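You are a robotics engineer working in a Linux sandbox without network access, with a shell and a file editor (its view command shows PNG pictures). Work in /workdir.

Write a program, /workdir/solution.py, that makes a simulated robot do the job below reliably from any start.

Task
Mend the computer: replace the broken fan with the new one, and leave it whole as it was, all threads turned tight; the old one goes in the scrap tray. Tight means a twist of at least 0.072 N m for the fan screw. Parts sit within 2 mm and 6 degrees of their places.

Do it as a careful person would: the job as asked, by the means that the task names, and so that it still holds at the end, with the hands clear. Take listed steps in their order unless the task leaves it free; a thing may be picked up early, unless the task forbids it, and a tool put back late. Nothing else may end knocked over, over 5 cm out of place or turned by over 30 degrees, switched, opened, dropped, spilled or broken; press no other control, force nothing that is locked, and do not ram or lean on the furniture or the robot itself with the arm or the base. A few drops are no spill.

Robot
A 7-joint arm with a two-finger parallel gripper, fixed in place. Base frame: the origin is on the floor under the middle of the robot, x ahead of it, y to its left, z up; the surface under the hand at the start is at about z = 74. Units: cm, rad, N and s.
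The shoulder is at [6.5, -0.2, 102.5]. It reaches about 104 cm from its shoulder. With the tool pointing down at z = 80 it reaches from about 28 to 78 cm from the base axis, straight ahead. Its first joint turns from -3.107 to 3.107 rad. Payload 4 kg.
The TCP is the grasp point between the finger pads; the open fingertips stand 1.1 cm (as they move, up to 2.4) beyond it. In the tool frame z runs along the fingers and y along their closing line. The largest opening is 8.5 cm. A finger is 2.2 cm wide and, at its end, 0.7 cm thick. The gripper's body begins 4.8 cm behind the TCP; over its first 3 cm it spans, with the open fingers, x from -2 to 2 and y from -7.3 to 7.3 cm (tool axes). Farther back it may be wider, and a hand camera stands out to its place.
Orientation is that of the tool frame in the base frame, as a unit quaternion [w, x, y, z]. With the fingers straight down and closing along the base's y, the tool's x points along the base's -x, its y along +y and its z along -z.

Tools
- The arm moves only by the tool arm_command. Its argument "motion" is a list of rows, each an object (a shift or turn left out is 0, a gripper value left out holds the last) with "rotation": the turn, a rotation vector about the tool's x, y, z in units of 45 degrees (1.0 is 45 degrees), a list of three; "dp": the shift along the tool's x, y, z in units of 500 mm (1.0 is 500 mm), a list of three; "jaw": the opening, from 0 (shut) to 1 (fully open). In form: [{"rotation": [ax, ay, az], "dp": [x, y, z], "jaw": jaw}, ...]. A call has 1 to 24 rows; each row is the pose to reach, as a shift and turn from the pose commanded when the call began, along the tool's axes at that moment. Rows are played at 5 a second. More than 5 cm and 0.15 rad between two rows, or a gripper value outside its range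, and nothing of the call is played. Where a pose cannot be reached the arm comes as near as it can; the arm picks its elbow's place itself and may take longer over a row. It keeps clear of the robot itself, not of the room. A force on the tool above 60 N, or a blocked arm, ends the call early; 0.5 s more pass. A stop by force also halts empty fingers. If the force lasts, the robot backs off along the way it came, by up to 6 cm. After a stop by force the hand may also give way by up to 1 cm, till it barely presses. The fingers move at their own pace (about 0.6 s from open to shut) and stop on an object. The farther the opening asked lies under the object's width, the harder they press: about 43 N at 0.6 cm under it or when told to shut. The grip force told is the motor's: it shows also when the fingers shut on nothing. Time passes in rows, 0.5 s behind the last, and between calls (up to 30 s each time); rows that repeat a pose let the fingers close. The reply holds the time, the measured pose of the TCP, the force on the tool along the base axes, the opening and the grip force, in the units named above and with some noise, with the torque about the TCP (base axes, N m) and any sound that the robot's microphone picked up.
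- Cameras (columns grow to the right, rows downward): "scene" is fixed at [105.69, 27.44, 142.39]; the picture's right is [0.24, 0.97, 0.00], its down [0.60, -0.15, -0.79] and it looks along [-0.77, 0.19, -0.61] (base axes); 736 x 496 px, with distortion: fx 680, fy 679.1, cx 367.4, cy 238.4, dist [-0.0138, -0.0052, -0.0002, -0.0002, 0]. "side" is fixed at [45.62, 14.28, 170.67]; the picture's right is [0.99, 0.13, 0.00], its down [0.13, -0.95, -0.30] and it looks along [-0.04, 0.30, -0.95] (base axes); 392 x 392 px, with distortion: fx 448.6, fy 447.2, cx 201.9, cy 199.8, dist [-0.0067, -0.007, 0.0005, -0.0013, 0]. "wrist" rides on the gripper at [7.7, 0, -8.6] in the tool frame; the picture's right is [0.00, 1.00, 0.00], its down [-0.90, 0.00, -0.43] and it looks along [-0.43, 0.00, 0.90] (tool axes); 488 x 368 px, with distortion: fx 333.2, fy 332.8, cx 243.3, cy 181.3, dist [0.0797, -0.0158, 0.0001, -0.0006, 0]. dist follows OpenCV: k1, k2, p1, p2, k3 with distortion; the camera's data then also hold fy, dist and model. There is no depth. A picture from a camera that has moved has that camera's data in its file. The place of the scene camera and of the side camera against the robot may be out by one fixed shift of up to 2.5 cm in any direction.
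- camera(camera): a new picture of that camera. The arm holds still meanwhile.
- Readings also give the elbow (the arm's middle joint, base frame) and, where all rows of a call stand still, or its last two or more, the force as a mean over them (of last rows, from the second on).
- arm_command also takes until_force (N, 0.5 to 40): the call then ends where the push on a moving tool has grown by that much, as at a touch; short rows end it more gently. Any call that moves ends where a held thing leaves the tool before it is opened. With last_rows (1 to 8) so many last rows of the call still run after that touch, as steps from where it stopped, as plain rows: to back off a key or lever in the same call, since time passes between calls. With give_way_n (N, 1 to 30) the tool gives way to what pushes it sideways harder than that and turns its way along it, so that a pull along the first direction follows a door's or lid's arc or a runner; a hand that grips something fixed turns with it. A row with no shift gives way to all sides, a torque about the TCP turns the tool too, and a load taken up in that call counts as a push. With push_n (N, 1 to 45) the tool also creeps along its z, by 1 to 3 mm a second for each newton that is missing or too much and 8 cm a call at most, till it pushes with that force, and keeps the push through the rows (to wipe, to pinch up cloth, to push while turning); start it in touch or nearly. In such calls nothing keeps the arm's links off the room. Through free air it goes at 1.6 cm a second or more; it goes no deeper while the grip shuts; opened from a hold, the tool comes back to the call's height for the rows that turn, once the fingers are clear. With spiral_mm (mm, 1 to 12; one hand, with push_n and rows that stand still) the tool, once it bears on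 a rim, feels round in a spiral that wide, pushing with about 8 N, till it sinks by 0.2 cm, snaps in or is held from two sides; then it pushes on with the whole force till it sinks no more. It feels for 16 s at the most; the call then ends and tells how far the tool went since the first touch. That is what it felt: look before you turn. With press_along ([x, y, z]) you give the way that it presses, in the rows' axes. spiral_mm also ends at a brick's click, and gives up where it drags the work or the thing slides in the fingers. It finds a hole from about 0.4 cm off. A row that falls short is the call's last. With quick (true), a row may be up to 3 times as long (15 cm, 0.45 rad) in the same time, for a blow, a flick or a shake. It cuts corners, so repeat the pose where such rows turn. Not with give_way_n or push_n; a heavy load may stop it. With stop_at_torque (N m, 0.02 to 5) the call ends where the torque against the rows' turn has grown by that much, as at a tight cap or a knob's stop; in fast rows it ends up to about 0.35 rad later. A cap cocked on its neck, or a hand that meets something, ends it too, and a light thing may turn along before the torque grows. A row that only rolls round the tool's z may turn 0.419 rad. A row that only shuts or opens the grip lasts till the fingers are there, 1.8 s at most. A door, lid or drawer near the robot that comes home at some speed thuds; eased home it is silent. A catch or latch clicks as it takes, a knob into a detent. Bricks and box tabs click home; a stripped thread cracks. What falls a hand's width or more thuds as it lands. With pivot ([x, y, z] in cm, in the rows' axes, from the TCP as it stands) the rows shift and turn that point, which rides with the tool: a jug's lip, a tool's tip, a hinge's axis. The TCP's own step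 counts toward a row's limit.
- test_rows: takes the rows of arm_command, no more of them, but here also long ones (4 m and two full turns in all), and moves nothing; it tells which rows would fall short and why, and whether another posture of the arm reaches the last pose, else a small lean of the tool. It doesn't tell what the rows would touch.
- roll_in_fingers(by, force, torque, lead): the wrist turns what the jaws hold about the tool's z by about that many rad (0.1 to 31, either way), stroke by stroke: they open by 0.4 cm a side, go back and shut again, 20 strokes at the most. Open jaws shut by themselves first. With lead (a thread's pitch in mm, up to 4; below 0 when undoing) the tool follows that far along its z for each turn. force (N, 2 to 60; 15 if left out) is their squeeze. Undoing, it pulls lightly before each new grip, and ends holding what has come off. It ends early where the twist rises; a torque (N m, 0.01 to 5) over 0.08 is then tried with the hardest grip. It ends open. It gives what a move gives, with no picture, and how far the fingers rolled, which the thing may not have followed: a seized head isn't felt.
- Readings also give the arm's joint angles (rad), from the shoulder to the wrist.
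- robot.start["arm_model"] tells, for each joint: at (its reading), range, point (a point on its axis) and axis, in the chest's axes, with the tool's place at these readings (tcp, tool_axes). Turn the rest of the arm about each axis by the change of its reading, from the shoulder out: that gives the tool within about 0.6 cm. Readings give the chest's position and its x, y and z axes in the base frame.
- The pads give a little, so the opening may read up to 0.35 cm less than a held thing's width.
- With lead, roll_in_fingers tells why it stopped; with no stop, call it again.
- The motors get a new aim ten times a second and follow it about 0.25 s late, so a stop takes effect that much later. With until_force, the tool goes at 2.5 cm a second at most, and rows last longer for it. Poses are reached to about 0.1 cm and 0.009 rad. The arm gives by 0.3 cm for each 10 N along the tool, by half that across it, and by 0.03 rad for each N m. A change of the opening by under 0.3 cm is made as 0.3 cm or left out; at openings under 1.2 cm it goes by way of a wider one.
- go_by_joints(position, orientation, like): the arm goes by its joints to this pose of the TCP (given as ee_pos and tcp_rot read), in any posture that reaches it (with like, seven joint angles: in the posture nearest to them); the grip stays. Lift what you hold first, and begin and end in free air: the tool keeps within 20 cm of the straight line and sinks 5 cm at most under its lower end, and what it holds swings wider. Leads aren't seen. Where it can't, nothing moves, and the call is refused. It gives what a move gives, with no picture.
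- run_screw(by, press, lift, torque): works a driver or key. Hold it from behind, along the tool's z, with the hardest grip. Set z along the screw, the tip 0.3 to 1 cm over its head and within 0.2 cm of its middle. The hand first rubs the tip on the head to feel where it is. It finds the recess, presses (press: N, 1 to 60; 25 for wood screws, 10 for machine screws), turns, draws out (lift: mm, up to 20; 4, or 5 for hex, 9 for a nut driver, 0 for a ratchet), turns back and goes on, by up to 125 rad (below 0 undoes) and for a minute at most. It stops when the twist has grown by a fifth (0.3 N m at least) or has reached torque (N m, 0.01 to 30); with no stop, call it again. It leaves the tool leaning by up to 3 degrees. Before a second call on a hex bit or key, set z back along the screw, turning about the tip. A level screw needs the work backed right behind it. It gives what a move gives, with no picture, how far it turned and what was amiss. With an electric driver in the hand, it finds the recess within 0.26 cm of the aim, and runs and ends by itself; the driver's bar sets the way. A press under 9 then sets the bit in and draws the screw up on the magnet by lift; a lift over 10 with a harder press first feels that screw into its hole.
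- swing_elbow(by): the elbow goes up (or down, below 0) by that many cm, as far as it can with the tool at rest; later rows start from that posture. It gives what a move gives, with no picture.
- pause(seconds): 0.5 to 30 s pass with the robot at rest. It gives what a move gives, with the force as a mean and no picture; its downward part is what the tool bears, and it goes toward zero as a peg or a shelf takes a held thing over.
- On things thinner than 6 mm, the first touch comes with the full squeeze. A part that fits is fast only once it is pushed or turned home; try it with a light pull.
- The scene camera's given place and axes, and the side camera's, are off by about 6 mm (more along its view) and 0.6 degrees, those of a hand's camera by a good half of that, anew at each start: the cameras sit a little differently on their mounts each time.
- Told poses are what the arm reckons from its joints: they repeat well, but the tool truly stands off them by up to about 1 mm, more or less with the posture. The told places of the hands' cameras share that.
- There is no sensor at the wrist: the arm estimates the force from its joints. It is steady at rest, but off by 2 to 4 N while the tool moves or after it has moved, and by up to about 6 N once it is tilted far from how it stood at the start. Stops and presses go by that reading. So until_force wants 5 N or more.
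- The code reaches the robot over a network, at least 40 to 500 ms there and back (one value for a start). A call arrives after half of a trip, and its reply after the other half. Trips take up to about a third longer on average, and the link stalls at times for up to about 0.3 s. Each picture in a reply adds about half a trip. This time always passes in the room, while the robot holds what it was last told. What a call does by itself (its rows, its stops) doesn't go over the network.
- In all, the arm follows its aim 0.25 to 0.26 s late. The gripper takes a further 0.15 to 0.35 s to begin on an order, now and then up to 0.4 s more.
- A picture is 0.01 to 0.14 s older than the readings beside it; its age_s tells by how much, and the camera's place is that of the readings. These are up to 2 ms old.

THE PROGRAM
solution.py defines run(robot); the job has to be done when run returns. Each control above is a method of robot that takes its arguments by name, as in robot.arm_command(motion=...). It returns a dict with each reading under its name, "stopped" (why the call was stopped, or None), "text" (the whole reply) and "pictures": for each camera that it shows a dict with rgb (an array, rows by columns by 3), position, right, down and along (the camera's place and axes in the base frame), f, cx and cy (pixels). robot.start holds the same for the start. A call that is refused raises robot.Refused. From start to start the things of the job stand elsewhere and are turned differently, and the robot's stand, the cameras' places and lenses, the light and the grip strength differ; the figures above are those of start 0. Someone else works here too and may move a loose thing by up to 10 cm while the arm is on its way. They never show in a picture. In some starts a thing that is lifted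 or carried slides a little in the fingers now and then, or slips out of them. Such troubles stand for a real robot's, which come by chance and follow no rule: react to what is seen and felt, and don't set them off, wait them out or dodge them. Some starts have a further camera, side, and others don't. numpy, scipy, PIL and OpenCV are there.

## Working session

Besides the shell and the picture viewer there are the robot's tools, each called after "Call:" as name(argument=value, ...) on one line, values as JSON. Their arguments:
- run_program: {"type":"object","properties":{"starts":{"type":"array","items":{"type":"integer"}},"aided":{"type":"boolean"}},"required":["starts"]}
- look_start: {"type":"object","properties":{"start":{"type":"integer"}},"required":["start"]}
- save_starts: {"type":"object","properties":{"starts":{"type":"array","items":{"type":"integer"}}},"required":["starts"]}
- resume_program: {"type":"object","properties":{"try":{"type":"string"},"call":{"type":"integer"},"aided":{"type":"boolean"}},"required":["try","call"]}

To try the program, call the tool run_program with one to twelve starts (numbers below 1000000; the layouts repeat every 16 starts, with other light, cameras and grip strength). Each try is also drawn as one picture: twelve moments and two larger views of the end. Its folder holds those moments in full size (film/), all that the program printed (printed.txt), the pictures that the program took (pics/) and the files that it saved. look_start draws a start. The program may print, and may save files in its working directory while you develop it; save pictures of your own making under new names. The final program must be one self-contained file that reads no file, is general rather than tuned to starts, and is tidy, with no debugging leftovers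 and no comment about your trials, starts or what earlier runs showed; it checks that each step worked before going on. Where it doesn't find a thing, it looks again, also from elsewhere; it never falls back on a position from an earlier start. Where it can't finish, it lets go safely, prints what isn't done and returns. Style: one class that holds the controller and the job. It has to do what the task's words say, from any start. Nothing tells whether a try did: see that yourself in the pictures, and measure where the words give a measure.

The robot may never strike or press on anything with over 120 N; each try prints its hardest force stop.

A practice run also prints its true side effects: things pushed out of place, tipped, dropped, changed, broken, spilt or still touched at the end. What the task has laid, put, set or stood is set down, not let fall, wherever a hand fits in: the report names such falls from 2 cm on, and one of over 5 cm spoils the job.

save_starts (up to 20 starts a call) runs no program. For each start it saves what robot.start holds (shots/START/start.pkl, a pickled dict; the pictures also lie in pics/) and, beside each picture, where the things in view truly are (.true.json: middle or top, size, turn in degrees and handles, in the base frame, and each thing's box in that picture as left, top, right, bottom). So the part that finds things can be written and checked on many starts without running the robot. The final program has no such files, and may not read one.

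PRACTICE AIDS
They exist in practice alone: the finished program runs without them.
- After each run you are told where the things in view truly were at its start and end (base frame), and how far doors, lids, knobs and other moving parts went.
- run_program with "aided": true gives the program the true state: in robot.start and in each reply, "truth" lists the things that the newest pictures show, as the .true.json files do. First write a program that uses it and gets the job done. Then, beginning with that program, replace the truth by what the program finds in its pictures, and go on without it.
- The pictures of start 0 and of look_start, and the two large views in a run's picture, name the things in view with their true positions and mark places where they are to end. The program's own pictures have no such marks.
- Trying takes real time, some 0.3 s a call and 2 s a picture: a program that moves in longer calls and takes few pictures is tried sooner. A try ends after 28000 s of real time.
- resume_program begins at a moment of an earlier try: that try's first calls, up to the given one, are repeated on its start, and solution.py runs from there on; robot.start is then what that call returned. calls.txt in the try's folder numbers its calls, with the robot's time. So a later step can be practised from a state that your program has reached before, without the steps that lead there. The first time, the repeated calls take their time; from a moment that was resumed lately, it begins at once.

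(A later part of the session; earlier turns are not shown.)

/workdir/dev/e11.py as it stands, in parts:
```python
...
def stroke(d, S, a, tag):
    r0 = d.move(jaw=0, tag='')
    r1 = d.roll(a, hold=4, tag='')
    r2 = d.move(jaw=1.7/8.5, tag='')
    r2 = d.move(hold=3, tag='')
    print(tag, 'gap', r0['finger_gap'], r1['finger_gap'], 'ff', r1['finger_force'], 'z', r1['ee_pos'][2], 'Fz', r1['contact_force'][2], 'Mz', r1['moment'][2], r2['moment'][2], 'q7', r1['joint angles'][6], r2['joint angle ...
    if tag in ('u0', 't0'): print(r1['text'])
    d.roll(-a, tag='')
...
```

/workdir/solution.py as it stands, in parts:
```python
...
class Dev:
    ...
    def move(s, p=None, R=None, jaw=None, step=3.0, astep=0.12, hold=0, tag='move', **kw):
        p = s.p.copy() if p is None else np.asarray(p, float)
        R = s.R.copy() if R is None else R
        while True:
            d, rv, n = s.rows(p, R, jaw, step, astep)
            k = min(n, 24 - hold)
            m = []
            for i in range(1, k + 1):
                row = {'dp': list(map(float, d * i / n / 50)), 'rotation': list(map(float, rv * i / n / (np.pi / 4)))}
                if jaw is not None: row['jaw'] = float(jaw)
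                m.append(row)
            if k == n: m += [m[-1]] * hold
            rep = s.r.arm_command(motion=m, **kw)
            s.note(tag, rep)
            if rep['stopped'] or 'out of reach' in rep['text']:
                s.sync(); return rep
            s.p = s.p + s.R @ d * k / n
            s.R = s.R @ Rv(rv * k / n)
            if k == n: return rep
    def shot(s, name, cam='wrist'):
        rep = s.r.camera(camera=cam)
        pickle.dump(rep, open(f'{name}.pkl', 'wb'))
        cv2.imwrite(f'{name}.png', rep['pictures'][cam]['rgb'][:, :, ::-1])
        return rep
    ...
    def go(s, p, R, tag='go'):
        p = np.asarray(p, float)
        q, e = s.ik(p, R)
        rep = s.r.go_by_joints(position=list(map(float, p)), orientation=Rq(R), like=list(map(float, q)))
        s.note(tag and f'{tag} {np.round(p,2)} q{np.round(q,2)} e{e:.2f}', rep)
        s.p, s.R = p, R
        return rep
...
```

```bash
cd /workdir; cat > src/vision.py <<'E'
"""Replace the computer's broken fan with the new one.

The fingers undo both screws. The old fan goes into the scrap tray with the guard and the loose
screws still on it, the new fan goes onto the pins, and the guard brings the screws back to be
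turned tight. Things are found by laying their known edges over the pictures. Units: cm, rad, N.
"""
import cv2
import numpy as np
from scipy.optimize import least_squares
from scipy.spatial.transform import Rotation

QUARTER = np.pi / 2
inverse = np.linalg.inv
length = np.linalg.norm


# ---------------------------------------------------------------- poses

def frame(place=(0, 0, 0), turn=(0, 0, 0)):
    """A 4 x 4 pose from a place and a rotation vector."""
    pose = np.eye(4)
    pose[:3, :3] = Rotation.from_rotvec(turn).as_matrix()
    pose[:3, 3] = place
    return pose


def level(x=0.0, y=0.0, z=0.0, yaw=0.0):
    return frame((x, y, z), (0, 0, yaw))


def raised(pose, by):
    return level(z=by) @ pose


def at_height(pose, z):
    return raised(pose, z - pose[2, 3])


def apply(pose, points):
    return points @ pose[:3, :3].T + pose[:3, 3]


def turn_of(pose):
    return Rotation.from_matrix(pose[:3, :3]).as_rotvec()


def yaw_of(pose):
    return float(np.arctan2(-pose[0, 1], pose[1, 1]))


def tilt_of(pose):
    return float(np.arccos(min(1.0, abs(pose[2, 2]))))


def apart(first, second):
    return float(length(first[:2, 3] - second[:2, 3]))


def wrapped(angle, period=2 * np.pi):
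    return (angle + period / 2) % period - period / 2


def facing_like(pose, other, period=QUARTER):
    """The pose of a symmetric thing, turned by whole periods to lie nearest to another pose."""
    return pose @ level(yaw=period * round(yaw_of(inverse(pose) @ other) / period))


# ---------------------------------------------------------------- shapes
# A shape is a table of edge samples round the middle of a thing's top: x, y, z, the edge's
# normal nx, ny, whether the picture darkens along that normal (-1), brightens (1) or may do
# either (0), and whether the edge is a foot, which shows only from the side that it faces.

def circle(radius, z=0.0, at=(0, 0), brighter=0, count=None):
    angle = np.linspace(0, 2 * np.pi, count or int(12 + 18 * radius), endpoint=False) + 0.1
    normal = np.c_[np.cos(angle), np.sin(angle)]
    return np.c_[at + radius * normal, np.full(len(angle), z), normal, np.tile([brighter, 0], (len(angle), 1))]


def fourfold(side):
    turns = [level(yaw=k * QUARTER)[:2, :2].T for k in range(4)]
    return np.vstack([np.c_[side[:, :2] @ turn, side[:, 2], side[:, 3:5] @ turn, side[:, 5:]] for turn in turns])


def square(half, z=0.0, foot=False, corner=0.2, count=22):
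    return fourfold(np.array([[half, y, z, 1, 0, 0, foot] for y in np.linspace(corner - half, half - corner, count)]))


def lifted(shape, by):
    return shape + [0, 0, by, 0, 0, 0, 0]


def block(x, y, z):
    """All points of a grid."""
    return np.array(np.meshgrid(x, y, z), float).reshape(3, -1).T


WIDTH, HOLE = 6.0, 2.45
FAN_HEIGHT, GUARD_HEIGHT, CASE_HEIGHT, PIN_HEIGHT = 1.5, 0.8, 4.4, 2.1
STACK_HEIGHT = FAN_HEIGHT + GUARD_HEIGHT
TRAY_HEIGHT, TRAY_FLOOR, TRAY_INSIDE = 2.2, 0.4, 5.3
SHANK, HEAD_WIDTH, HEAD_HEIGHT, PITCH, THREAD_DEPTH = 2.7, 0.9, 0.4, 0.08, 0.35

HOLES = fourfold(circle(0.285, at=(HOLE, HOLE), count=10))
RINGS = [circle(radius + 0.077 * side, -0.04, brighter=-side) for radius in (0.6, 1.1, 1.6, 2.1) for side in (-1, 1)]
CROSS = fourfold(np.array([[x, 0.077 * side, -0.12, 0, side, -1, 0]
                           for x in (0.35, 0.85, 1.35, 1.85, 2.3, 2.45, 2.6) for side in (-1, 1)]))
GUARD = np.vstack([square(3.0), square(3.0, -GUARD_HEIGHT, foot=True), circle(2.7), HOLES, CROSS] + RINGS)
FAN = np.vstack([square(3.0), square(3.0, -FAN_HEIGHT, foot=True), circle(2.76), circle(1.21, -0.03), HOLES])
STACK_FOOT = square(3.0, -STACK_HEIGHT, foot=True)
LID = square(6.5, count=50)
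VENT = np.vstack([circle(2.7, count=80), circle(0.27, at=(HOLE, HOLE)), circle(0.27, at=(-HOLE, -HOLE))])
TRAY = np.vstack([square(5.9, -0.1, corner=1.2, count=30), square(5.42, -0.1, corner=1.2)])
FLAT, UPRIGHT, FREE = (0, 1, 5), (0, 1, 2, 5), (0, 1, 2, 3, 4, 5)


# ---------------------------------------------------------------- pictures

def make_view(picture, mount=np.eye(4)):
    """A picture with compressed tones, its camera's corrected pose and a mask of what is in plain sight."""
    pose = frame(picture['position'])
    pose[:3, :3] = np.c_[picture['right'], picture['down'], picture['along']]
    tone = np.sqrt(picture['rgb'].astype(np.float32) / 255 + 0.01)
    plain = np.zeros(tone.shape[:2], np.uint8)
    plain[3:-3, 3:-3] = 1
    return dict(picture, tone=cv2.GaussianBlur(tone, (0, 0), 0.6), pose=pose @ mount, plain=plain)


def without(view, bodies):
    """The view less what these convex bodies hide."""
    plain = view['plain'].copy()
    for corners in bodies:
        outline = cv2.convexHull(np.rint(np.clip(project(view, corners), -2000, 2000)).astype(np.int32))
        cv2.fillConvexPoly(plain, outline, 0)
        cv2.polylines(plain, [outline], True, 0, 7)
    return dict(view, plain=plain)


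def project(view, points):
    local = apply(inverse(view['pose']), points)
    x, y = np.moveaxis(local[..., :2] / np.maximum(local[..., 2:], 1e-3), -1, 0)
    k1, k2, p1, p2, k3 = view.get('dist', np.zeros(5))
    r2 = np.minimum(x * x + y * y, 2.0)
    radial = 1 + r2 * (k1 + r2 * (k2 + r2 * k3))
    u = x * radial + 2 * p1 * x * y + p2 * (r2 + 2 * x * x)
    v = y * radial + 2 * p2 * x * y + p1 * (r2 + 2 * y * y)
    return np.stack([view['f'] * u + view['cx'], view.get('fy', view['f']) * v + view['cy']], -1)


def sample(image, pixels):
    pixels = np.clip(pixels, -10, 5000).astype(np.float32)
    return cv2.remap(image, pixels[..., 0], pixels[..., 1], cv2.INTER_LINEAR, borderMode=cv2.BORDER_REPLICATE)


def facing(view, shape, pose):
    """The samples of a shape that face the camera."""
    sight = apply(inverse(pose), view['pose'][:3, 3]) - shape[:, :3]
    return shape[(shape[:, 6] == 0) | (np.sum(sight[:, :2] * shape[:, 3:5], 1) > 0.1 * length(sight, axis=1))]


def find_edges(view, shape, pose, window):
    """For each sample in sight the nearest clear edge: its point, pixel, normal in the picture and weight."""
    shape = facing(view, shape, pose)
    flat = np.zeros(len(shape))
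    at = project(view, apply(pose, shape[:, :3]))
    out = project(view, apply(pose, shape[:, :3] + 0.02 * np.c_[shape[:, 3:5], flat])) - at
    along = project(view, apply(pose, shape[:, :3] + 0.02 * np.c_[-shape[:, 4], shape[:, 3], flat])) - at
    along /= length(along, axis=1, keepdims=True) + 1e-9
    normal = along[:, ::-1] * [1, -1]
    normal *= np.sign(np.sum(normal * out, 1))[:, None]
    steps = np.arange(-window - 1, window + 1.01, 0.5)
    line = at[:, None] + steps[:, None] * normal[:, None]
    profile = sum(sample(view['tone'], line + k * along[:, None]) for k in (-1, 0, 1)) / 3
    slope = profile[:, 2:] - profile[:, :-2]
    strength = np.where(shape[:, 5:6] == 0, np.sqrt(np.mean(slope ** 2, 2)), shape[:, 5:6] * slope.mean(2))
    before, middle, after, steps = strength[:, :-2], strength[:, 1:-1], strength[:, 2:], steps[2:-2]
    clear = ((middle > before) & (middle >= after) & (middle > 0)) * middle / (np.abs(middle) + 0.02)
    best = np.arange(len(shape)), np.argmax(clear * np.exp(-0.5 * (steps / window) ** 2), 1)
    bend = np.minimum(before[best] - 2 * middle[best] + after[best], -1e-6)
    offset = steps[best[1]] + 0.25 * np.clip((before[best] - after[best]) / bend, -1, 1)
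    seen = sample(view['plain'], at[None])[0] > 0
    return shape[seen, :3], (at + offset[:, None] * normal)[seen], normal[seen], clear[best][seen]


def misses(view, pose, edges):
    points, pixels, normal, weight = edges
    return weight * np.sum((project(view, apply(pose, points)) - pixels) * normal, 1)


def nudged(pose, free, values):
    """The pose changed in some of x, y, z and the turns about them."""
    change = np.zeros(6)
    change[list(free)] = values
    moved = frame(change[:3] + pose[:3, 3], change[3:])
    moved[:3, :3] = moved[:3, :3] @ pose[:3, :3]
    return moved


def fit(view, shape, pose, free=FLAT, windows=(5, 3, 2, 1.5)):
    """The pose, near the given one, at which the shape lies on the picture's edges."""
    for window in windows:
        edges = find_edges(view, shape, pose, window)
        if np.sum(edges[3] > 0) < 20:
            break
        found = least_squares(lambda values: misses(view, nudged(pose, free, values), edges), np.zeros(len(free)),
                              loss='cauchy', f_scale=window / 6, x_scale='jac', max_nfev=12)
        pose = nudged(pose, free, found.x)
    return pose


def support(view, shape, pose):
    """The share of the shape's samples in sight that lie on a clear edge."""
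    if not len(facing(view, shape, pose)):
        return 0.0
    points, pixels, _, weight = find_edges(view, shape, pose, 2)
    near = length(project(view, apply(pose, points)) - pixels, axis=1) < 0.8
    return float(np.sum(near & (weight > 0.3)) / max(len(points), 0.4 * len(facing(view, shape, pose))))


def edge_field(view, plane, reach, grain):
    """Edge directions on a plane, as doubled angles whose length saturates with contrast."""
    steps = np.arange(-2 * reach, 2 * reach + 1) * grain / 2
    x, y = np.meshgrid(steps, steps)
    pixels = project(view, apply(plane, np.stack([x, y, 0 * x], -1)))
    top = cv2.GaussianBlur(sample(view['tone'], pixels), (0, 0), 1.0)
    slope = cv2.Sobel(top, -1, 1, 0) / 8 + 1j * cv2.Sobel(top, -1, 0, 1) / 8
    field = sample(view['plain'], pixels) * np.sum(slope ** 2, 2) / (np.sum(np.abs(slope) ** 2, 2) + 3e-4)
    return [cv2.GaussianBlur(part.astype(np.float32), (0, 0), 1.0)[::2, ::2] for part in (field.real, field.imag)]


def sweep(view, shape, plane, reach, grain, count=3, period=QUARTER):
    """The likeliest poses of a shape on a plane, within reach of the plane's origin, as (score, pose)."""
    shape = shape[shape[:, 6] == 0]
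    half = int(length(shape[:, :2], axis=1).max() / grain) + 2
    heights = np.round(shape[:, 2] * 2)
    layers = [shape[heights == height] for height in np.unique(heights)]
    fields = [edge_field(view, plane @ level(z=layer[:, 2].mean()), int(reach / grain) + half, grain)
              for layer in layers]
    yaws = np.linspace(0, period, int(period * half / 1.6) + 1, endpoint=False)
    scores = np.zeros((len(yaws),) + (2 * int(reach / grain) + 1,) * 2, np.float32)
    for score, yaw in zip(scores, yaws):
        for layer, field in zip(layers, fields):
            spot = (layer[:, 0] + 1j * layer[:, 1]) * np.exp(1j * yaw) / grain
            kernel = np.zeros((2 * half + 1,) * 2, np.complex64)
            np.add.at(kernel, (np.rint(spot.imag).astype(int) + half, np.rint(spot.real).astype(int) + half),
                      ((layer[:, 3] + 1j * layer[:, 4]) * np.exp(1j * yaw)) ** 2 / len(shape))
            for image, part in zip(field, (kernel.real, kernel.imag)):
                score += cv2.matchTemplate(image, np.ascontiguousarray(part), cv2.TM_CCORR)
    best, which = scores.max(0), scores.argmax(0)
    found = []
    for _ in range(count):
        row, column = np.unravel_index(np.argmax(best), best.shape)
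        x, y = (np.array([column, row]) - len(best) // 2) * grain
        found.append((float(best[row, column]), plane @ level(x, y, 0, yaws[which[row, column]])))
        cv2.circle(best, (int(column), int(row)), int(1.5 / grain), -1.0, -1)
    return found


def colour(view, pose, points):
    """The median red, green and blue at those of these points that are in sight."""
    pixels = project(view, apply(pose, points[:, :3]))[None]
    seen = sample(view['plain'], pixels)[0] > 0
    return np.median(sample(view['rgb'], pixels)[0][seen], 0) + 1.0 if seen.any() else np.ones(3)


def calibrate(pictures, shape, poses, height):
    """The correction of the wrist camera's mount that makes pictures of one level shape agree."""
    views = [make_view(picture) for picture in pictures]
    edges = [find_edges(view, shape, pose, 1.5) for view, pose in zip(views, poses)]

    def errors(values):
        mount, pose = frame(values[:3], values[3:6]), level(values[6], values[7], height, values[8])
        found = [misses(dict(view, pose=view['pose'] @ mount), pose, seen) for view, seen in zip(views, edges)]
        return np.concatenate(found + [[1e4 * values[3:6] @ views[0]['pose'][2, :3]]])

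    values = np.r_[np.zeros(6), np.mean([pose[:2, 3] for pose in poses], 0), yaw_of(poses[0])]
    values = least_squares(errors, values, x_scale='jac').x
    values = least_squares(errors, values, x_scale='jac', loss='cauchy', f_scale=0.3).x
    return frame(values[:3], values[3:6]), float(np.median(np.abs(errors(values))))
E
cat > src/job.py <<'E'


# ---------------------------------------------------------------- the hand

DOWN = frame(turn=(0, np.pi, 0))
FIRST_JOINT = np.array([6.0, 0.0])
FULL_GAP, PART_GAP, SCREW_GAP = 8.5, 7.4, 1.7
HOVER, OVERLOOK = 13.0, 30.0
SCREW_REACH = 70.8


def tips(gap):
    """How far the fingertips stand beyond the TCP at this opening."""
    return np.sqrt(5.715 ** 2 - (gap / 2 - 0.55) ** 2) - 3.28


def hand_bodies(gap):
    """Points on the fingers and their links, in the tool frame."""
    bodies = []
    for side in (-1, 1):
        bodies.append(block([-1.1, 0, 1.1], side * (gap / 2 + np.array([0, 0.35, 0.7])), [tips(gap), 0, -2]))
        bodies.append(np.vstack([block([-1.3, 1.3], side * (gap / 2 + np.array([0, 1.4])), [-1.5]),
                                 block([-2, 2], [side * gap / 2, side * 7.3], [-4.8])]))
    return bodies


def bearing(pose):
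    return float(np.arctan2(*(pose[:2, 3] - FIRST_JOINT)[::-1]))


def stretch(pose):
    return float(length(pose[:2, 3] - FIRST_JOINT))


def twist_of(tool):
    """The last joint's angle at this pose of the tool, with the elbow up."""
    return wrapped(np.pi + yaw_of(tool) - bearing(tool))


def upright(pose, z, twist):
    """The tool pointing down over a pose, with its last joint at this angle."""
    return level(*pose[:2, 3], z, twist + bearing(pose) - np.pi) @ DOWN


def path(start, goal, step):
    """Poses along a straight line, turning the way that the last joint allows."""
    spin = twist_of(goal) + bearing(goal) - twist_of(start) - bearing(start)
    lean = turn_of(level(yaw=-spin) @ goal @ inverse(start))
    shift = goal[:3, 3] - start[:3, 3]
    count = int(max(length(shift) / step, (abs(spin) + length(lean)) / 0.12)) + 1
    poses = []
    for share in np.arange(1, count + 1) / count:
        poses.append(level(yaw=spin * share) @ frame(turn=lean * share) @ start)
        poses[-1][:3, 3] = start[:3, 3] + shift * share
    return poses


class FanSwap:
    """Drives the robot through the job. A step that cannot be done raises RuntimeError."""

    def __init__(self, robot):
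        self.robot = robot
        self.reading = robot.start
        self.aim = self.tool()
        self.mount = np.eye(4)
        self.table = 74.0
        self.camera_shifts = {}
        self.places = {}
        self.on_lid = 'stack'
        self.home = None
        self.seated_heads = {}
        self.held = None
        self.in_hand = None

    # ------------------------------------------------------------ moving

    def tool(self):
        w, x, y, z = self.reading['tcp_rot']
        return frame(self.reading['ee_pos'], Rotation.from_quat([x, y, z, w]).as_rotvec())

    def gap(self):
        return self.reading['finger_gap']

    def note(self, reply, aim):
        """Takes in a reply. True if the call ran to its end."""
        self.reading = reply
        whole = not reply['stopped'] and 'out of reach' not in reply['text']
        self.aim = aim if whole else self.tool()
        if self.held and abs(self.gap() - WIDTH) > 0.4:
            print(f'The {self.held} slipped out of the fingers.')
            self.drop_at(self.tool() @ self.in_hand)
            return False
        return whole

    def play(self, poses, gap=None, **options):
        rows = []
        for pose in poses:
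            step = inverse(self.aim) @ pose
            rows.append({'dp': (step[:3, 3] / 50).tolist(), 'rotation': (turn_of(step) / (np.pi / 4)).tolist()})
        if gap is not None:
            rows[0]['jaw'] = gap / FULL_GAP
        return self.note(self.robot.arm_command(motion=rows, **options), poses[-1])

    def move(self, *goals, step=2.0, gap=None, **options):
        """Straight lines through the goals. True if the last one was reached."""
        poses = [pose for start, goal in zip((self.aim,) + goals, goals) for pose in path(start, goal, step)]
        return all(self.play(poses[first:first + 24], gap, **options) for first in range(0, len(poses), 24))

    def grip(self, gap):
        self.play([self.aim] * 2, gap)

    def roll(self, angle, gap):
        """Sets the opening, then turns the tool about its own axis."""
        rows = [{'rotation': [0, 0, angle * share / (np.pi / 4)], 'jaw': gap / FULL_GAP}
                for share in np.r_[0, np.linspace(0, 1, 9)]]
        return self.note(self.robot.arm_command(motion=rows), self.aim @ level(yaw=angle))

    def touch(self, depth, force=6.0, step=0.1):
        """Goes down slowly by that much at most. True if it met something."""
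        return not self.move(raised(self.aim, -depth), step=step, until_force=force)

    def travel(self, goal):
        """Goes to a pose in free air by the joints, which also puts the elbow back up."""
        floor = min(goal[2, 3], self.table + HOVER)
        if self.aim[2, 3] < floor - 0.5:
            self.move(at_height(self.aim, floor))
        x, y, z, w = Rotation.from_matrix(goal[:3, :3]).as_quat().tolist()
        like = [bearing(goal), 0.8, 0.0, 1.3, 0.0, 1.1, twist_of(goal)]
        reply = self.robot.go_by_joints(position=goal[:3, 3].tolist(), orientation=[w, x, y, z], like=like)
        if not self.note(reply, goal):
            raise RuntimeError('the arm was stopped on its way')

    def hover(self, pose, twist=-0.8):
        """Takes the empty hand over a thing, square to it."""
        flat = level(*pose[:2, 3], self.table + HOVER, yaw_of(pose))
        goal = facing_like(flat, upright(pose, 0, twist) @ DOWN) @ DOWN
        goal[:2, 3] -= (goal[:2, 3] - FIRST_JOINT) * max(0.0, 1 - SCREW_REACH / stretch(goal))
        if np.abs(goal - self.aim).max() > 0.05:
            self.travel(goal)
        if self.gap() < PART_GAP - 0.4:
            self.grip(PART_GAP)

    # ------------------------------------------------------------ seeing

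    def picture(self, camera='wrist'):
        return self.robot.camera(camera=camera)['pictures'][camera]

    def look(self):
        return make_view(self.picture(), self.mount)

    def past_hand(self, view):
        """The view less what the fingers and the thing in them hide."""
        bodies = hand_bodies(self.gap())
        if self.held:
            bodies.append(apply(self.in_hand, block([-3, 3], [-3, 3], [0, -self.height_of(self.held)])))
        return without(view, [apply(self.tool(), body) for body in bodies])

    @staticmethod
    def height_of(name):
        return {'computer': CASE_HEIGHT, 'tray': TRAY_HEIGHT, 'stack': STACK_HEIGHT,
                'guard': GUARD_HEIGHT}.get(name, FAN_HEIGHT)

    def shape_of(self, name):
        if name == 'computer':
            top = lifted(self.shape_of(self.on_lid), self.height_of(self.on_lid)) if self.on_lid else VENT
            return np.vstack([LID, top])
        return {'tray': TRAY, 'guard': GUARD, 'stack': np.vstack([GUARD, STACK_FOOT])}.get(name, FAN)

    def rests_of(self, name):
        """The heights at which the top of a thing lies when it stands level."""
        grounds = [0.0] if name in ('computer', 'tray') else [0.0, TRAY_FLOOR, CASE_HEIGHT]
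        if name == 'guard':
            grounds += [ground + FAN_HEIGHT for ground in grounds]
        return self.table + self.height_of(name) + np.array(grounds)

    @staticmethod
    def coloured_like(name, view, pose):
        if name == 'tray':
            red, green, blue = colour(view, pose, square(5.6, corner=1.2))
            return red > 1.35 * max(green, blue)
        if name.endswith('fan'):
            red, _, blue = colour(view, pose, circle(0.7))
            return (blue > 1.3 * red) == (name == 'new fan')
        return True

    def spot(self, name, view, near, reach, free=FLAT):
        """The pose of a thing that lies about in the plane of near, or None."""
        shape = self.shape_of(name)
        grain = length(near[:3, 3] - view['pose'][:3, 3]) / view['f'] * 1.8
        for _, pose in sweep(view, shape, near, reach, grain):
            pose = fit(view, shape, pose, free)
            if support(view, shape, pose) > 0.5 and self.coloured_like(name, view, pose):
                return facing_like(pose, near)
        return None

    def spot_loose(self, name, view, near, reach):
        """The pose of a thing that may lie at any height, level or not, or None."""
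        rests = self.rests_of(name)
        if len(rests) == 1:
            return self.spot(name, view, level(*near[:2, 3], rests[0], yaw_of(near)), reach)
        pose = self.spot(name, view, near, reach, FREE)
        for z in np.arange(rests.min(), rests.max() + 1, 1.0):
            if pose is None:
                pose = self.spot(name, view, level(*near[:2, 3], z, yaw_of(near)), reach, FREE)
        if pose is None:
            return None
        rest = rests[np.argmin(np.abs(rests - pose[2, 3]))]
        if tilt_of(pose) < 0.05 and abs(pose[2, 3] - rest) < 0.2:
            pose = fit(view, self.shape_of(name), level(*pose[:2, 3], rest, yaw_of(pose)), FLAT, (2, 1.5))
        return pose

    def guesses(self, name, camera, picture):
        """Where a fixed camera's picture suggests that a thing is, the likeliest place first."""
        view = make_view(picture)
        view['pose'][:2, 3] += self.camera_shifts.get(camera, 0)
        shape = self.shape_of(name)
        if name == 'computer' and self.on_lid == 'stack':
            shape = np.vstack([LID, shape[len(LID)::2]])
        middle = view['pose'][:3, 3] + view['pose'][:3, 2] * (self.table - view['pose'][2, 3]) / view['pose'][2, 2]
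        found = sweep(view, shape, level(*middle[:2], self.rests_of(name)[0]), 50, 0.2, count=6)
        return [pose for _, pose in found if self.coloured_like(name, view, pose) and 20 < stretch(pose) < 85]

    def overlook(self, name, place, twist):
        """Looks for a thing round a place from high above."""
        goal = upright(place, self.table + OVERLOOK, twist)
        goal[:2, 3] += 8 * goal[:2, 0]
        goal[:2, 3] -= (goal[:2, 3] - FIRST_JOINT) * (1 - np.clip(stretch(goal), 30, 58) / stretch(goal))
        if self.aim[2, 3] < goal[2, 3] - 5:
            self.move(at_height(self.aim, self.table + HOVER), step=3)
        self.travel(upright(goal, goal[2, 3], twist))
        return self.spot_loose(name, self.past_hand(self.look()), place, 18)

    def search(self, name):
        """Finds a thing that is not where it was thought to be."""
        known = [self.places[name]] if name in self.places else []
        for twist in (-2.2, 2.2, 0.0):
            for place in known:
                pose = self.overlook(name, place, twist)
                if pose is not None:
                    return pose
            for camera in self.camera_shifts:
                for place in self.guesses(name, camera, self.picture(camera))[:2]:
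                    pose = self.overlook(name, place, twist)
                    if pose is not None:
                        return pose
            known = known or [self.places.get('computer', self.aim)]
        raise RuntimeError(f'the {name} was not found')

    def find(self, name):
        """Hovers over a thing and measures its pose."""
        for attempt in range(6):
            pose = None
            if name in self.places:
                guess = self.places[name]
                self.hover(guess)
                self.view = self.past_hand(self.look())
                pose = self.spot_loose(name, self.view, guess, 4)
                if pose is None:
                    pose = self.spot_loose(name, self.view, guess, 12)
            if pose is None:
                self.places[name] = self.search(name)
                continue
            self.places[name] = pose
            if apart(pose, guess) < 2.0:
                return pose
        raise RuntimeError(f'the {name} does not stay in one place')

    def survey(self):
        """Finds the computer and its screws, and trues the cameras on it."""
        pictures = {camera: picture for camera, picture in self.robot.start['pictures'].items() if camera != 'wrist'}
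        self.camera_shifts = {camera: np.zeros(2) for camera in sorted(pictures)}
        first = self.guesses('computer', 'scene', pictures['scene'])[:1]
        seen = self.overlook('computer', first[0], -2.2) if first else None
        self.places['computer'] = self.search('computer') if seen is None else seen
        computer, shape = self.find('computer'), self.shape_of('computer')
        shots, poses = [], []
        for twist in (-2.3, -0.8, 0.8, 2.3):
            self.travel(upright(self.aim, self.aim[2, 3], twist))
            shots.append(self.picture())
            poses.append(self.spot('computer', make_view(shots[-1]), computer, 3, FREE))
        kept = [k for k, pose in enumerate(poses) if pose is not None]
        shots, poses = [shots[k] for k in kept], [poses[k] for k in kept]
        if len(kept) < 3:
            raise RuntimeError('the computer was not seen clearly')
        lid = np.mean([pose[2, 3] for pose in poses])
        self.table = lid - CASE_HEIGHT
        self.mount, _ = calibrate(shots, shape, poses, lid)
        views = [make_view(shot, self.mount) for shot in shots]
        computer = self.spot('computer', views[0], at_height(computer, lid), 3)

        def shine(pose):
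            return sum(colour(view, pose, circle(0.38, STACK_HEIGHT + HEAD_HEIGHT, (side * HOLE, side * HOLE))).sum()
                       for view in views for side in (-1, 1))

        self.places['computer'] = max(computer, computer @ level(yaw=QUARTER), key=shine)
        self.move(upright(computer, lid + STACK_HEIGHT + tips(SCREW_GAP) + 1.2, twist_of(self.aim)), gap=SCREW_GAP)
        if not self.touch(2.4):
            raise RuntimeError('the guard was not felt')
        lid = self.tool()[2, 3] - tips(SCREW_GAP) - STACK_HEIGHT
        self.table = lid - CASE_HEIGHT
        self.mount, _ = calibrate(shots, shape, poses, lid)
        self.places['computer'] = at_height(self.places['computer'], lid)
        self.home = self.find('computer')
        if first and apart(first[0], self.home) < 6:
            self.camera_shifts['scene'] = self.home[:2, 3] - first[0][:2, 3]
        for name in ('tray', 'new fan'):
            for guess in self.guesses(name, 'scene', pictures['scene'])[:1]:
                self.places[name] = guess

    # ------------------------------------------------------------ screws

    def screw_place(self, side):
        return self.places['computer'] @ level(side * HOLE, side * HOLE, STACK_HEIGHT)

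    def feel_head(self, side, way):
        """Feels how high a screw's head stands, and leaves the open fingers round it."""
        self.find('computer')
        screw = self.screw_place(side)
        top = screw[2, 3] + tips(0)
        self.travel(upright(screw, top + 2.9, way * QUARTER))
        self.grip(0)
        if not self.touch(3.2):
            raise RuntimeError('the guard was not felt')
        head = self.tool()[2, 3] - tips(0)
        self.move(upright(screw, self.tool()[2, 3] + 0.4, way * QUARTER), step=0.3)
        self.grip(SCREW_GAP)
        if not self.touch(self.aim[2, 3] - top + 0.4):
            raise RuntimeError('the guard was not felt')
        guard = self.tool()[2, 3] - tips(SCREW_GAP)
        self.move(upright(screw, self.tool()[2, 3] - 0.02, way * QUARTER))
        return head - guard

    def strokes(self, count, way):
        """Gives a screw half turns, clockwise for way 1. True if the head stayed in the grip."""
        for _ in range(count):
            held = self.roll(way * np.pi, 0) and abs(self.gap() - HEAD_WIDTH) < 0.15
            if not held:
                self.grip(SCREW_GAP)
                return False
            if not self.roll(-way * np.pi, SCREW_GAP):
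                return False
        return True

    def turn_screw(self, side, way):
        """Turns a screw until its head stands free (way -1) or is down (way 1), then some more."""
        for _ in range(8):
            height = self.feel_head(side, way)
            rise = height - self.seated_heads.setdefault(side, height)
            left = rise if way > 0 else THREAD_DEPTH - rise
            there = left < 0.07
            count = (6 if way > 0 else 4) if there else int(min(left, THREAD_DEPTH) / (PITCH / 2)) + 1
            if self.strokes(count, way) and there:
                return
        raise RuntimeError('a screw does not ' + ('go home' if way > 0 else 'come free'))

    # ------------------------------------------------------------ carrying

    def drop_at(self, pose):
        self.places[self.held] = pose
        self.held = None

    def let_go(self):
        self.drop_at(self.tool() @ self.in_hand)
        self.grip(PART_GAP)
        self.move(self.aim @ level(z=-3), step=1)

    def clearance(self, tool, name):
        """How far the open hand at this pose stays from the other things."""
        points = apply(tool, np.vstack(hand_bodies(PART_GAP) + [block([5, 10.5], [-2.5, 2.5], [-6])]))
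        boxes = [(self.places['computer'], (6.5, 6.5))]
        if 'tray' in self.places:
            boxes += [(self.places['tray'] @ level(yaw=k * QUARTER) @ level(x=5.6), (0.3, 5.9)) for k in range(4)]
        gaps = [points[:, 2].min() - self.table + 1.0]
        for pose, half in boxes:
            local = apply(inverse(pose), points)
            gaps.append(np.c_[np.abs(local[:, :2]) - half, local[:, 2]].max(1).min())
        return min(gaps)

    def grasp_of(self, name, pose):
        rise = tips(WIDTH) - self.height_of(name) + (0.05 if name == 'guard' else 0.15)
        options = [pose @ level(0, 0, rise, k * QUARTER) @ DOWN for k in range(4)]
        return max((tool for tool in options if abs(twist_of(tool)) < 2.7),
                   key=lambda tool: 10 * min(self.clearance(tool, name), 0.6) - abs(twist_of(tool) + 1.2))

    def take(self, name):
        """Grips a thing where it was last seen. True if it is in the fingers."""
        pose = self.places[name]
        grasp = self.grasp_of(name, pose)
        if abs(twist_of(grasp) - twist_of(self.aim)) > 0.3:
            self.travel(level(*grasp[:2, 3], self.table + HOVER, yaw_of(grasp)) @ DOWN)
        self.move(grasp @ level(z=-3.5), gap=PART_GAP)
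        if self.spot(name, self.look(), pose, 0.3, FREE) is None:
            return False
        if not self.move(grasp, step=0.4, until_force=8):
            return False
        self.grip(0)
        if abs(self.gap() - WIDTH) > 0.4:
            self.grip(PART_GAP)
            return False
        self.held, self.in_hand = name, inverse(self.aim) @ pose
        return True

    def hang(self):
        """How far the thing in the hand reaches below its own top, screws included."""
        return SHANK if self.held in ('stack', 'guard') else FAN_HEIGHT

    def see_held(self, view):
        pose = self.spot(self.held, view, self.tool() @ self.in_hand, 1.5, FREE)
        if pose is None:
            raise RuntimeError(f'the {self.held} is not seen in the hand')
        self.in_hand = inverse(self.tool()) @ pose
        return pose

    def put(self, base, above, period):
        """Sets the thing in the hand down with its top that far above a base's. True if it came to rest there."""
        top = self.table + CASE_HEIGHT + PIN_HEIGHT + 0.9 + self.hang()
        part = self.aim @ self.in_hand
        goal = facing_like(self.places[base], part, period)
        if base == 'tray' or self.held == 'new fan':
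            goal = facing_like(goal, upright(goal, 0, np.clip(twist_of(self.aim), -1.8, 1.8)) @ self.in_hand)
        if not self.move(at_height(part, top) @ inverse(self.in_hand), step=0.8):
            return False
        if not self.move(at_height(goal, top) @ inverse(self.in_hand)):
            return False
        entry = self.table + (TRAY_HEIGHT if base == 'tray' else CASE_HEIGHT + PIN_HEIGHT) + self.hang()
        if self.held == 'guard':
            entry -= PIN_HEIGHT - FAN_HEIGHT
        for attempt in range(8):
            view = self.look()
            part = self.see_held(view)
            seen = self.spot(base, self.past_hand(view), self.places[base], 3 if attempt else 12)
            if seen is None:
                raise RuntimeError(f'the {base} is not seen')
            self.places[base] = seen
            goal = facing_like(seen, goal) @ level(z=above)
            fix = at_height(goal, part[2, 3]) @ inverse(part)
            error = length(apply(fix, apply(part, block([-3, 3], [-3, 3], [0]))) - apply(part, block([-3, 3], [-3, 3], [0])), axis=1).max()
            if error > (0.5 if base == 'tray' else 0.12) or (base != 'tray' and part[2, 3] > entry + 0.6):
                if not self.move(at_height(goal, entry + 0.35 if error < 1 else top) @ inverse(part) @ self.aim, step=0.8):
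                    return False
                continue
            end = goal @ inverse(part) @ self.aim
            self.move(raised(end, min(entry + 0.15, part[2, 3]) - goal[2, 3]), step=0.8)
            if self.held:
                self.touch(self.aim[2, 3] - end[2, 3] + 0.4, 7, 0.15)
            if not self.held:
                return False
            if self.see_held(self.look())[2, 3] < goal[2, 3] + 0.15:
                self.let_go()
                return True
            if not self.move(at_height(self.aim, entry + 0.9 - (self.aim @ self.in_hand)[2, 3] + self.aim[2, 3]), step=0.5):
                return False
        raise RuntimeError(f'the {self.held} does not go into place')

    def slide_computer(self, goal):
        """Slides the computer over the table by its fan."""
        for _ in range(3):
            computer = self.find('computer')
            if apart(computer, goal) < 0.12 and abs(wrapped(yaw_of(computer) - yaw_of(goal))) < 0.03:
                return
            self.places['stack'] = computer @ level(z=STACK_HEIGHT)
            if self.take('stack'):
                self.move(goal @ inverse(computer) @ self.aim, step=0.2)
                self.places['computer'] = goal
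                if self.held:
                    self.let_go()

    # ------------------------------------------------------------ the job

    def in_tray(self, pose):
        tray = self.spot('tray', self.view, self.places['tray'], 4)
        if tray is None:
            return False
        corners = apply(inverse(tray) @ pose, block([-3, 3], [-3, 3], [0]))
        return np.abs(corners[:, :2]).max() < TRAY_INSIDE + 0.1 and tilt_of(pose) < 0.05

    def on_computer(self, pose, above):
        computer = self.spot('computer', self.view, self.places['computer'], 2)
        if computer is None:
            return False
        lid = fit(self.view, LID, computer, FLAT, (2, 1.5))
        off = inverse(lid @ level(z=above)) @ pose
        return length(off[:3, 3]) < 0.15 and tilt_of(off) < 0.04 and abs(wrapped(yaw_of(off), QUARTER)) < 0.05

    def scrap(self, name):
        for _ in range(6):
            if self.in_tray(self.find(name)):
                return
            if self.take(name):
                self.on_lid = None if name == 'stack' else self.on_lid
                self.put('tray', TRAY_FLOOR - TRAY_HEIGHT + self.height_of(name), QUARTER)
        raise RuntimeError('the old fan is not in the tray')

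    def mount_part(self, name, above, period, then):
        before = self.on_lid
        for _ in range(6):
            pose = self.find(name)
            self.on_lid = then
            if self.on_computer(pose, above):
                return
            self.on_lid = before
            if self.take(name):
                self.put('computer', above, period)
        raise RuntimeError(f'the {name} is not in its place')

    def mend(self):
        self.survey()
        far = max(stretch(self.screw_place(side)) for side in (-1, 1))
        if far > SCREW_REACH:
            back = (FIRST_JOINT - self.home[:2, 3]) / stretch(self.home) * (far - SCREW_REACH + 0.2)
            self.slide_computer(level(*back) @ self.home)
        for side in (-1, 1):
            self.turn_screw(side, -1)
        self.find('tray')
        self.places['stack'] = self.places['computer'] @ level(z=STACK_HEIGHT)
        self.scrap('stack')
        self.places['guard'] = self.places['stack']
        self.places['old fan'] = self.places['stack'] @ level(z=-GUARD_HEIGHT)
        self.mount_part('new fan', FAN_HEIGHT, QUARTER, 'new fan')
        self.mount_part('guard', STACK_HEIGHT, 2 * np.pi, 'stack')
        for side in (-1, 1):
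            self.turn_screw(side, 1)
        self.slide_computer(self.home)
        self.scrap('old fan')
        self.move(raised(self.aim, 8))


def run(robot):
    FanSwap(robot).mend()
E
cat > dev/harness.py <<'E'


# ======== development harness ========
import time as _time, traceback as _tb
def _ps(p): return None if p is None else '(%.2f %.2f %.2f y%.1f t%.1f)' % (*p[:3, 3], np.degrees(yaw_of(p)), np.degrees(tilt_of(p)))
def _fmt(v):
    if isinstance(v, np.ndarray) and v.shape == (4, 4): return _ps(v)
    if isinstance(v, dict): return 'view'
    if isinstance(v, (float, np.floating)): return '%.3f' % v
    return str(v)
_log = open('log.txt', 'w')
def _say(*a): print(*a, file=_log, flush=True)
_depth = [0]
def _wrap(name):
    f = getattr(FanSwap, name, None)
    if f is None: return
    def g(self, *a, **k):
        head = '%s(%s)' % (name, ', '.join([_fmt(x) for x in a] + ['%s=%s' % (n, _fmt(x)) for n, x in k.items()]))
        if name in _OPEN: _say('%6.1f ' % self.reading['time'] + '  ' * _depth[0] + head + ' {')
        _depth[0] += 1
        try: r = f(self, *a, **k)
        finally: _depth[0] -= 1
        rd = self.reading
        extra = ''
        if name in ('move', 'touch', 'travel', 'roll', 'grip'):
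            e = self.tool()[:3, 3] - self.aim[:3, 3]
            extra = ' p%s e%s F%s gap%.2f/%.0f %s %s' % (rd['ee_pos'], np.round(e, 2), rd['contact_force'], rd['finger_gap'], rd['finger_force'], (rd['stopped'] or '')[:50], [l for l in rd['text'].split('\n') if 'heard' in l or 'out of reach' in l] or '')
        if name == 'spot' and r is not None: extra = ' sup %.2f' % support(a[1], self.shape_of(a[0]), r)
        _say('%6.1f ' % rd['time'] + '  ' * _depth[0] + ('} ' + name if name in _OPEN else head) + ' -> ' + _fmt(r) + extra)
        return r
    setattr(FanSwap, name, g)
_OPEN = 'survey find search overlook turn_screw feel_head strokes take put scrap mount_part slide_computer let_go pull_free fetch_screw find_screw line_up'.split()
for _n in _OPEN + 'move travel roll grip spot in_tray on_computer grasp_of'.split(): _wrap(_n)
_pic = FanSwap.picture
def _picture(self, camera='wrist'):
    rep = self.robot.camera(camera=camera)
    _say('       ' + '  ' * _depth[0] + 'PIC', camera, ' '.join('%s%s y%s t%s;' % (t['name'].split()[-1][:5] if 'fan' != t['name'].split()[-1] else t['name'][:3], t['centre'], t['yaw'], t['tilt']) for t in rep.get('truth', []) if 'centre' in t and t['name'] in ('fan screw', 'finger guard', 'new fan', 'broken fan', 'mini computer')))
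    return rep['pictures'][camera]
FanSwap.picture = _picture
_run = run
E
cat > dev/build.sh <<'E'
#!/bin/bash
# build.sh [extra files...] ; 'final' builds without the harness
cd /workdir
if [ "$1" = final ]; then cat src/vision.py src/job.py > solution.py; else cat src/vision.py src/job.py dev/harness.py "$@" > solution.py; fi
python -m py_compile solution.py && wc -l solution.py
E
chmod +x dev/build.sh; dev/build.sh
```

```text
847 solution.py
```

Call:
run_program(starts=[2], aided=true)

```text
start 2: the program crashed; ended at 118 s after 32 calls; force stops 0; side effects: none; picture: runs/017_start2/film.png
truly, at the start (base frame, cm): new fan middle [27.7, 36.4, 74.7], turned -85.0 degrees; finger guard middle [40.0, 37.9, 80.3], turned 0.0 degrees; fan screw middle [37.6, 35.4, 79.5], turned 0.0 degrees; fan screw middle [42.5, 40.3, 79.5], turned 0.0 degrees; broken fan middle [40.0, 37.9, 79.1], turned 0.0 degrees; scrap tray top [14.2, 39.8, 74.4], turned 175.0 degrees; mini computer middle [40.0, 37.9, 77.2], turned 0.0 degrees; leaflet middle [32.0, 60.9, 87.3], turned -5.0 degrees; scrap tray middle [14.2, 39.8, 75.1], turned 175.0 degrees; yellow cross screwdriver middle [56.5, 32.5, 75.5], turned 31.0 degrees
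truly, at the end (base frame, cm): new fan middle [27.7, 36.4, 74.7], turned -85.0 degrees; finger guard middle [40.0, 37.9, 80.3], turned 0.0 degrees; fan screw middle [37.6, 35.4, 79.5], turned 0.0 degrees; fan screw middle [42.5, 40.3, 79.5], turned 0.0 degrees; broken fan middle [40.0, 37.9, 79.1], turned 0.0 degrees; scrap tray top [14.2, 39.8, 74.4], turned 175.0 degrees; mini computer middle [40.0, 37.9, 77.2], turned 0.0 degrees; yellow cross screwdriver middle [56.5, 32.5, 75.5], turned 31.0 degrees; leaflet middle [32.0, 60.9, 87.3], turned -5.0 degrees; scrap tray middle [14.2, 39.8, 75.1], turned 175.0 degrees
Traceback (most recent call last):
  File "solution.py", line 807, in run
    FanSwap(robot).mend()
    ~~~~~~~~~~~~~~~~~~~^^
  File "solution.py", line 785, in mend
    self.survey()
    ~~~~~~~~~~~^^
  File "solution.py", line 828, in g
    try: r = f(self, *a, **k)
             ~^^^^^^^^^^^^^^^
  File "solution.py", line 553, in survey
    computer, shape = self.find('computer'), self.shape_of('computer')
                      ~~~~~~~~~^^^^^^^^^^^^
  File "solution.py", line 828, in g
    try: r = f(self, *a, **k)
             ~^^^^^^^^^^^^^^^
  File "solution.py", line 544, in find
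    raise RuntimeError(f'the {name} does not stay in one place')
RuntimeError: the computer does not stay in one place
```

```bash
cd /workdir; head -30 runs/017_start2/log.txt | cut -c1-220; ls runs/017_start2/pics | head -4
```

```text
   0.0 survey() {
   0.0   overlook(computer, (39.08 35.16 78.40 y-0.0 t0.0), -2.200) {
  17.9     travel((40.56 27.30 104.00 y92.2 t0.0)) -> None p[40.55, 27.31, 103.98] e[-0.01  0.01 -0.02] F[0.2, -1.3, 2.4] gap8.52/0  
           PIC wrist new[27.7, 36.4, 74.7] y-85.0 t0; guard[40.0, 37.9, 80.3] y0.0 t0; screw[37.6, 35.4, 79.5] y0.0 t0; screw[42.5, 40.3, 79.5] y0.0 t0; bro[40.0, 37.9, 79.1] y0.0 t0; compu[40.0, 37.9, 77.2] y0.0 t0;
  17.9     spot(computer, view, (39.08 35.16 78.40 y-0.0 t0.0), 18) -> (40.14 38.04 78.40 y0.5 t0.0) sup 0.83
  17.9   } overlook -> (40.14 38.04 78.40 y0.5 t0.0)
  17.9   find(computer) {
  24.1     travel((40.14 38.04 87.00 y-179.5 t0.0)) -> None p[40.14, 38.03, 87.01] e[-0.   -0.01  0.01] F[0.2, -1.0, 2.2] gap8.52/0  
           PIC wrist new[27.7, 36.4, 74.7] y-85.0 t0; guard[40.0, 37.9, 80.3] y0.0 t0; screw[37.6, 35.4, 79.5] y0.0 t0; screw[42.5, 40.3, 79.5] y0.0 t0; bro[40.0, 37.9, 79.1] y0.0 t0; compu[40.0, 37.9, 77.2] y0.0 t0;
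  24.1     spot(computer, view, (40.14 38.04 78.40 y0.5 t0.0), 4) -> None
  24.1     spot(computer, view, (40.14 38.04 78.40 y0.5 t0.0), 12) -> None
  24.1     search(computer) {
  24.1       overlook(computer, (40.14 38.04 78.40 y0.5 t0.0), -2.200) {
  29.1         move((40.14 38.04 87.00 y-179.5 t0.0), step=3) -> True p[40.14, 38.02, 87.02] e[-0.   -0.02  0.02] F[0.1, -1.0, 2.2] gap8.52/0  
  34.0         travel((41.81 30.21 104.00 y94.1 t0.0)) -> None p[41.83, 30.21, 104.03] e[ 0.02 -0.    0.03] F[-0.7, -1.5, 1.7] gap8.52/0  
               PIC wrist new[27.7, 36.4, 74.7] y-85.0 t0; guard[40.0, 37.9, 80.3] y0.0 t0; screw[37.6, 35.4, 79.5] y0.0 t0; screw[42.5, 40.3, 79.5] y0.0 t0; bro[40.0, 37.9, 79.1] y0.0 t0; compu[40.0, 37.9, 77.2] y0.0 t0;
  34.0         spot(computer, view, (40.14 38.04 78.40 y0.5 t0.0), 18) -> (40.13 37.97 78.40 y-0.5 t0.0) sup 0.83
  34.0       } overlook -> (40.13 37.97 78.40 y-0.5 t0.0)
  34.0     } search -> (40.13 37.97 78.40 y-0.5 t0.0)
  40.2     travel((40.13 37.97 87.00 y179.5 t0.0)) -> None p[40.12, 37.96, 87.0] e[-0.01 -0.01  0.  ] F[-0.7, -1.5, 1.4] gap8.52/0  
           PIC wrist new[27.7, 36.4, 74.7] y-85.0 t0; guard[40.0, 37.9, 80.3] y0.0 t0; screw[37.6, 35.4, 79.5] y0.0 t0; screw[42.5, 40.3, 79.5] y0.0 t0; bro[40.0, 37.9, 79.1] y0.0 t0; compu[40.0, 37.9, 77.2] y0.0 t0;
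  40.2     spot(computer, view, (40.13 37.97 78.40 y-0.5 t0.0), 4) -> None
  40.2     spot(computer, view, (40.13 37.97 78.40 y-0.5 t0.0), 12) -> None
  40.2     search(computer) {
  40.2       overlook(computer, (40.13 37.97 78.40 y-0.5 t0.0), -2.200) {
  46.0         move((40.13 37.97 87.00 y179.5 t0.0), step=3) -> True p[40.12, 37.96, 87.03] e[-0.01 -0.01  0.03] F[-0.7, -1.4, 1.4] gap8.52/0  
  50.9         travel((41.79 30.15 104.00 y94.1 t0.0)) -> None p[41.79, 30.15, 104.01] e[0.   0.   0.01] F[-1.0, -0.6, 1.8] gap8.52/0  
               PIC wrist new[27.7, 36.4, 74.7] y-85.0 t0; guard[40.0, 37.9, 80.3] y0.0 t0; screw[37.6, 35.4, 79.5] y0.0 t0; screw[42.5, 40.3, 79.5] y0.0 t0; bro[40.0, 37.9, 79.1] y0.0 t0; compu[40.0, 37.9, 77.2] y0.0 t0;
  50.9         spot(computer, view, (40.13 37.97 78.40 y-0.5 t0.0), 18) -> (40.13 38.01 78.40 y-0.2 t0.0) sup 0.83
  50.9       } overlook -> (40.13 38.01 78.40 y-0.2 t0.0)
000_scene.json
000_scene.png
000_side.json
000_side.png
```

```bash
cd /workdir; python - <<'E'
s=open('src/job.py').read()
s=s.replace("""        if len(rests) == 1:
            return self.spot(name, view, level(*near[:2, 3], rests[0], yaw_of(near)), reach)
        pose = self.spot(name, view, near, reach, FREE)
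""","""        pose = self.spot(name, view, near, reach, FREE)
""")
open('src/job.py','w').write(s)
E
dev/build.sh
```

```text
845 solution.py
```

Call:
run_program(starts=[2], aided=true)

```text
start 2: the program crashed; ended at 506 s after 167 calls; force stops 0; side effects: mc old is still touched; mc guard is still touched; picture: runs/018_start2/film.png
truly, at the start (base frame, cm): new fan middle [27.7, 36.4, 74.7], turned -85.0 degrees; finger guard middle [40.0, 37.9, 80.3], turned 0.0 degrees; fan screw middle [37.6, 35.4, 79.5], turned 0.0 degrees; fan screw middle [42.5, 40.3, 79.5], turned 0.0 degrees; broken fan middle [40.0, 37.9, 79.1], turned 0.0 degrees; scrap tray top [14.2, 39.8, 74.4], turned 175.0 degrees; mini computer middle [40.0, 37.9, 77.2], turned 0.0 degrees; leaflet middle [32.0, 60.9, 87.3], turned -5.0 degrees; scrap tray middle [14.2, 39.8, 75.1], turned 175.0 degrees; yellow cross screwdriver middle [56.5, 32.5, 75.5], turned 31.0 degrees
truly, at the end (base frame, cm): new fan middle [27.7, 36.4, 74.7], turned -85.0 degrees; finger guard middle [14.2, 39.6, 79.5], turned -5.0 degrees; fan screw middle [11.5, 37.4, 78.8], turned -123.0 degrees; fan screw middle [16.8, 41.9, 78.6], turned 151.0 degrees; broken fan middle [14.2, 39.6, 78.3], turned -5.0 degrees; scrap tray top [14.3, 39.8, 74.4], turned 175.0 degrees; scrap tray middle [14.3, 39.8, 75.1], turned 175.0 degrees; mini computer middle [40.2, 37.9, 77.2], turned 0.0 degrees; leaflet middle [32.0, 60.9, 87.3], turned -5.0 degrees; yellow cross screwdriver middle [56.5, 32.5, 75.5], turned 31.0 degrees
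Traceback (most recent call last):
  File "solution.py", line 805, in run
    FanSwap(robot).mend()
    ~~~~~~~~~~~~~~~~~~~^^
  File "solution.py", line 792, in mend
    self.scrap('stack')
    ~~~~~~~~~~^^^^^^^^^
  File "solution.py", line 826, in g
    try: r = f(self, *a, **k)
             ~^^^^^^^^^^^^^^^
  File "solution.py", line 767, in scrap
    self.put('tray', TRAY_FLOOR - TRAY_HEIGHT + self.height_of(name), QUARTER)
    ~~~~~~~~^^^^^^^^^^^^^^^^^^^^^^^^^^^^^^^^^^^^^^^^^^^^^^^^^^^^^^^^^^^^^^^^^^
  File "solution.py", line 826, in g
    try: r = f(self, *a, **k)
             ~^^^^^^^^^^^^^^^
  File "solution.py", line 729, in put
    raise RuntimeError(f'the {self.held} does not go into place')
RuntimeError: the stack does not go into place
```

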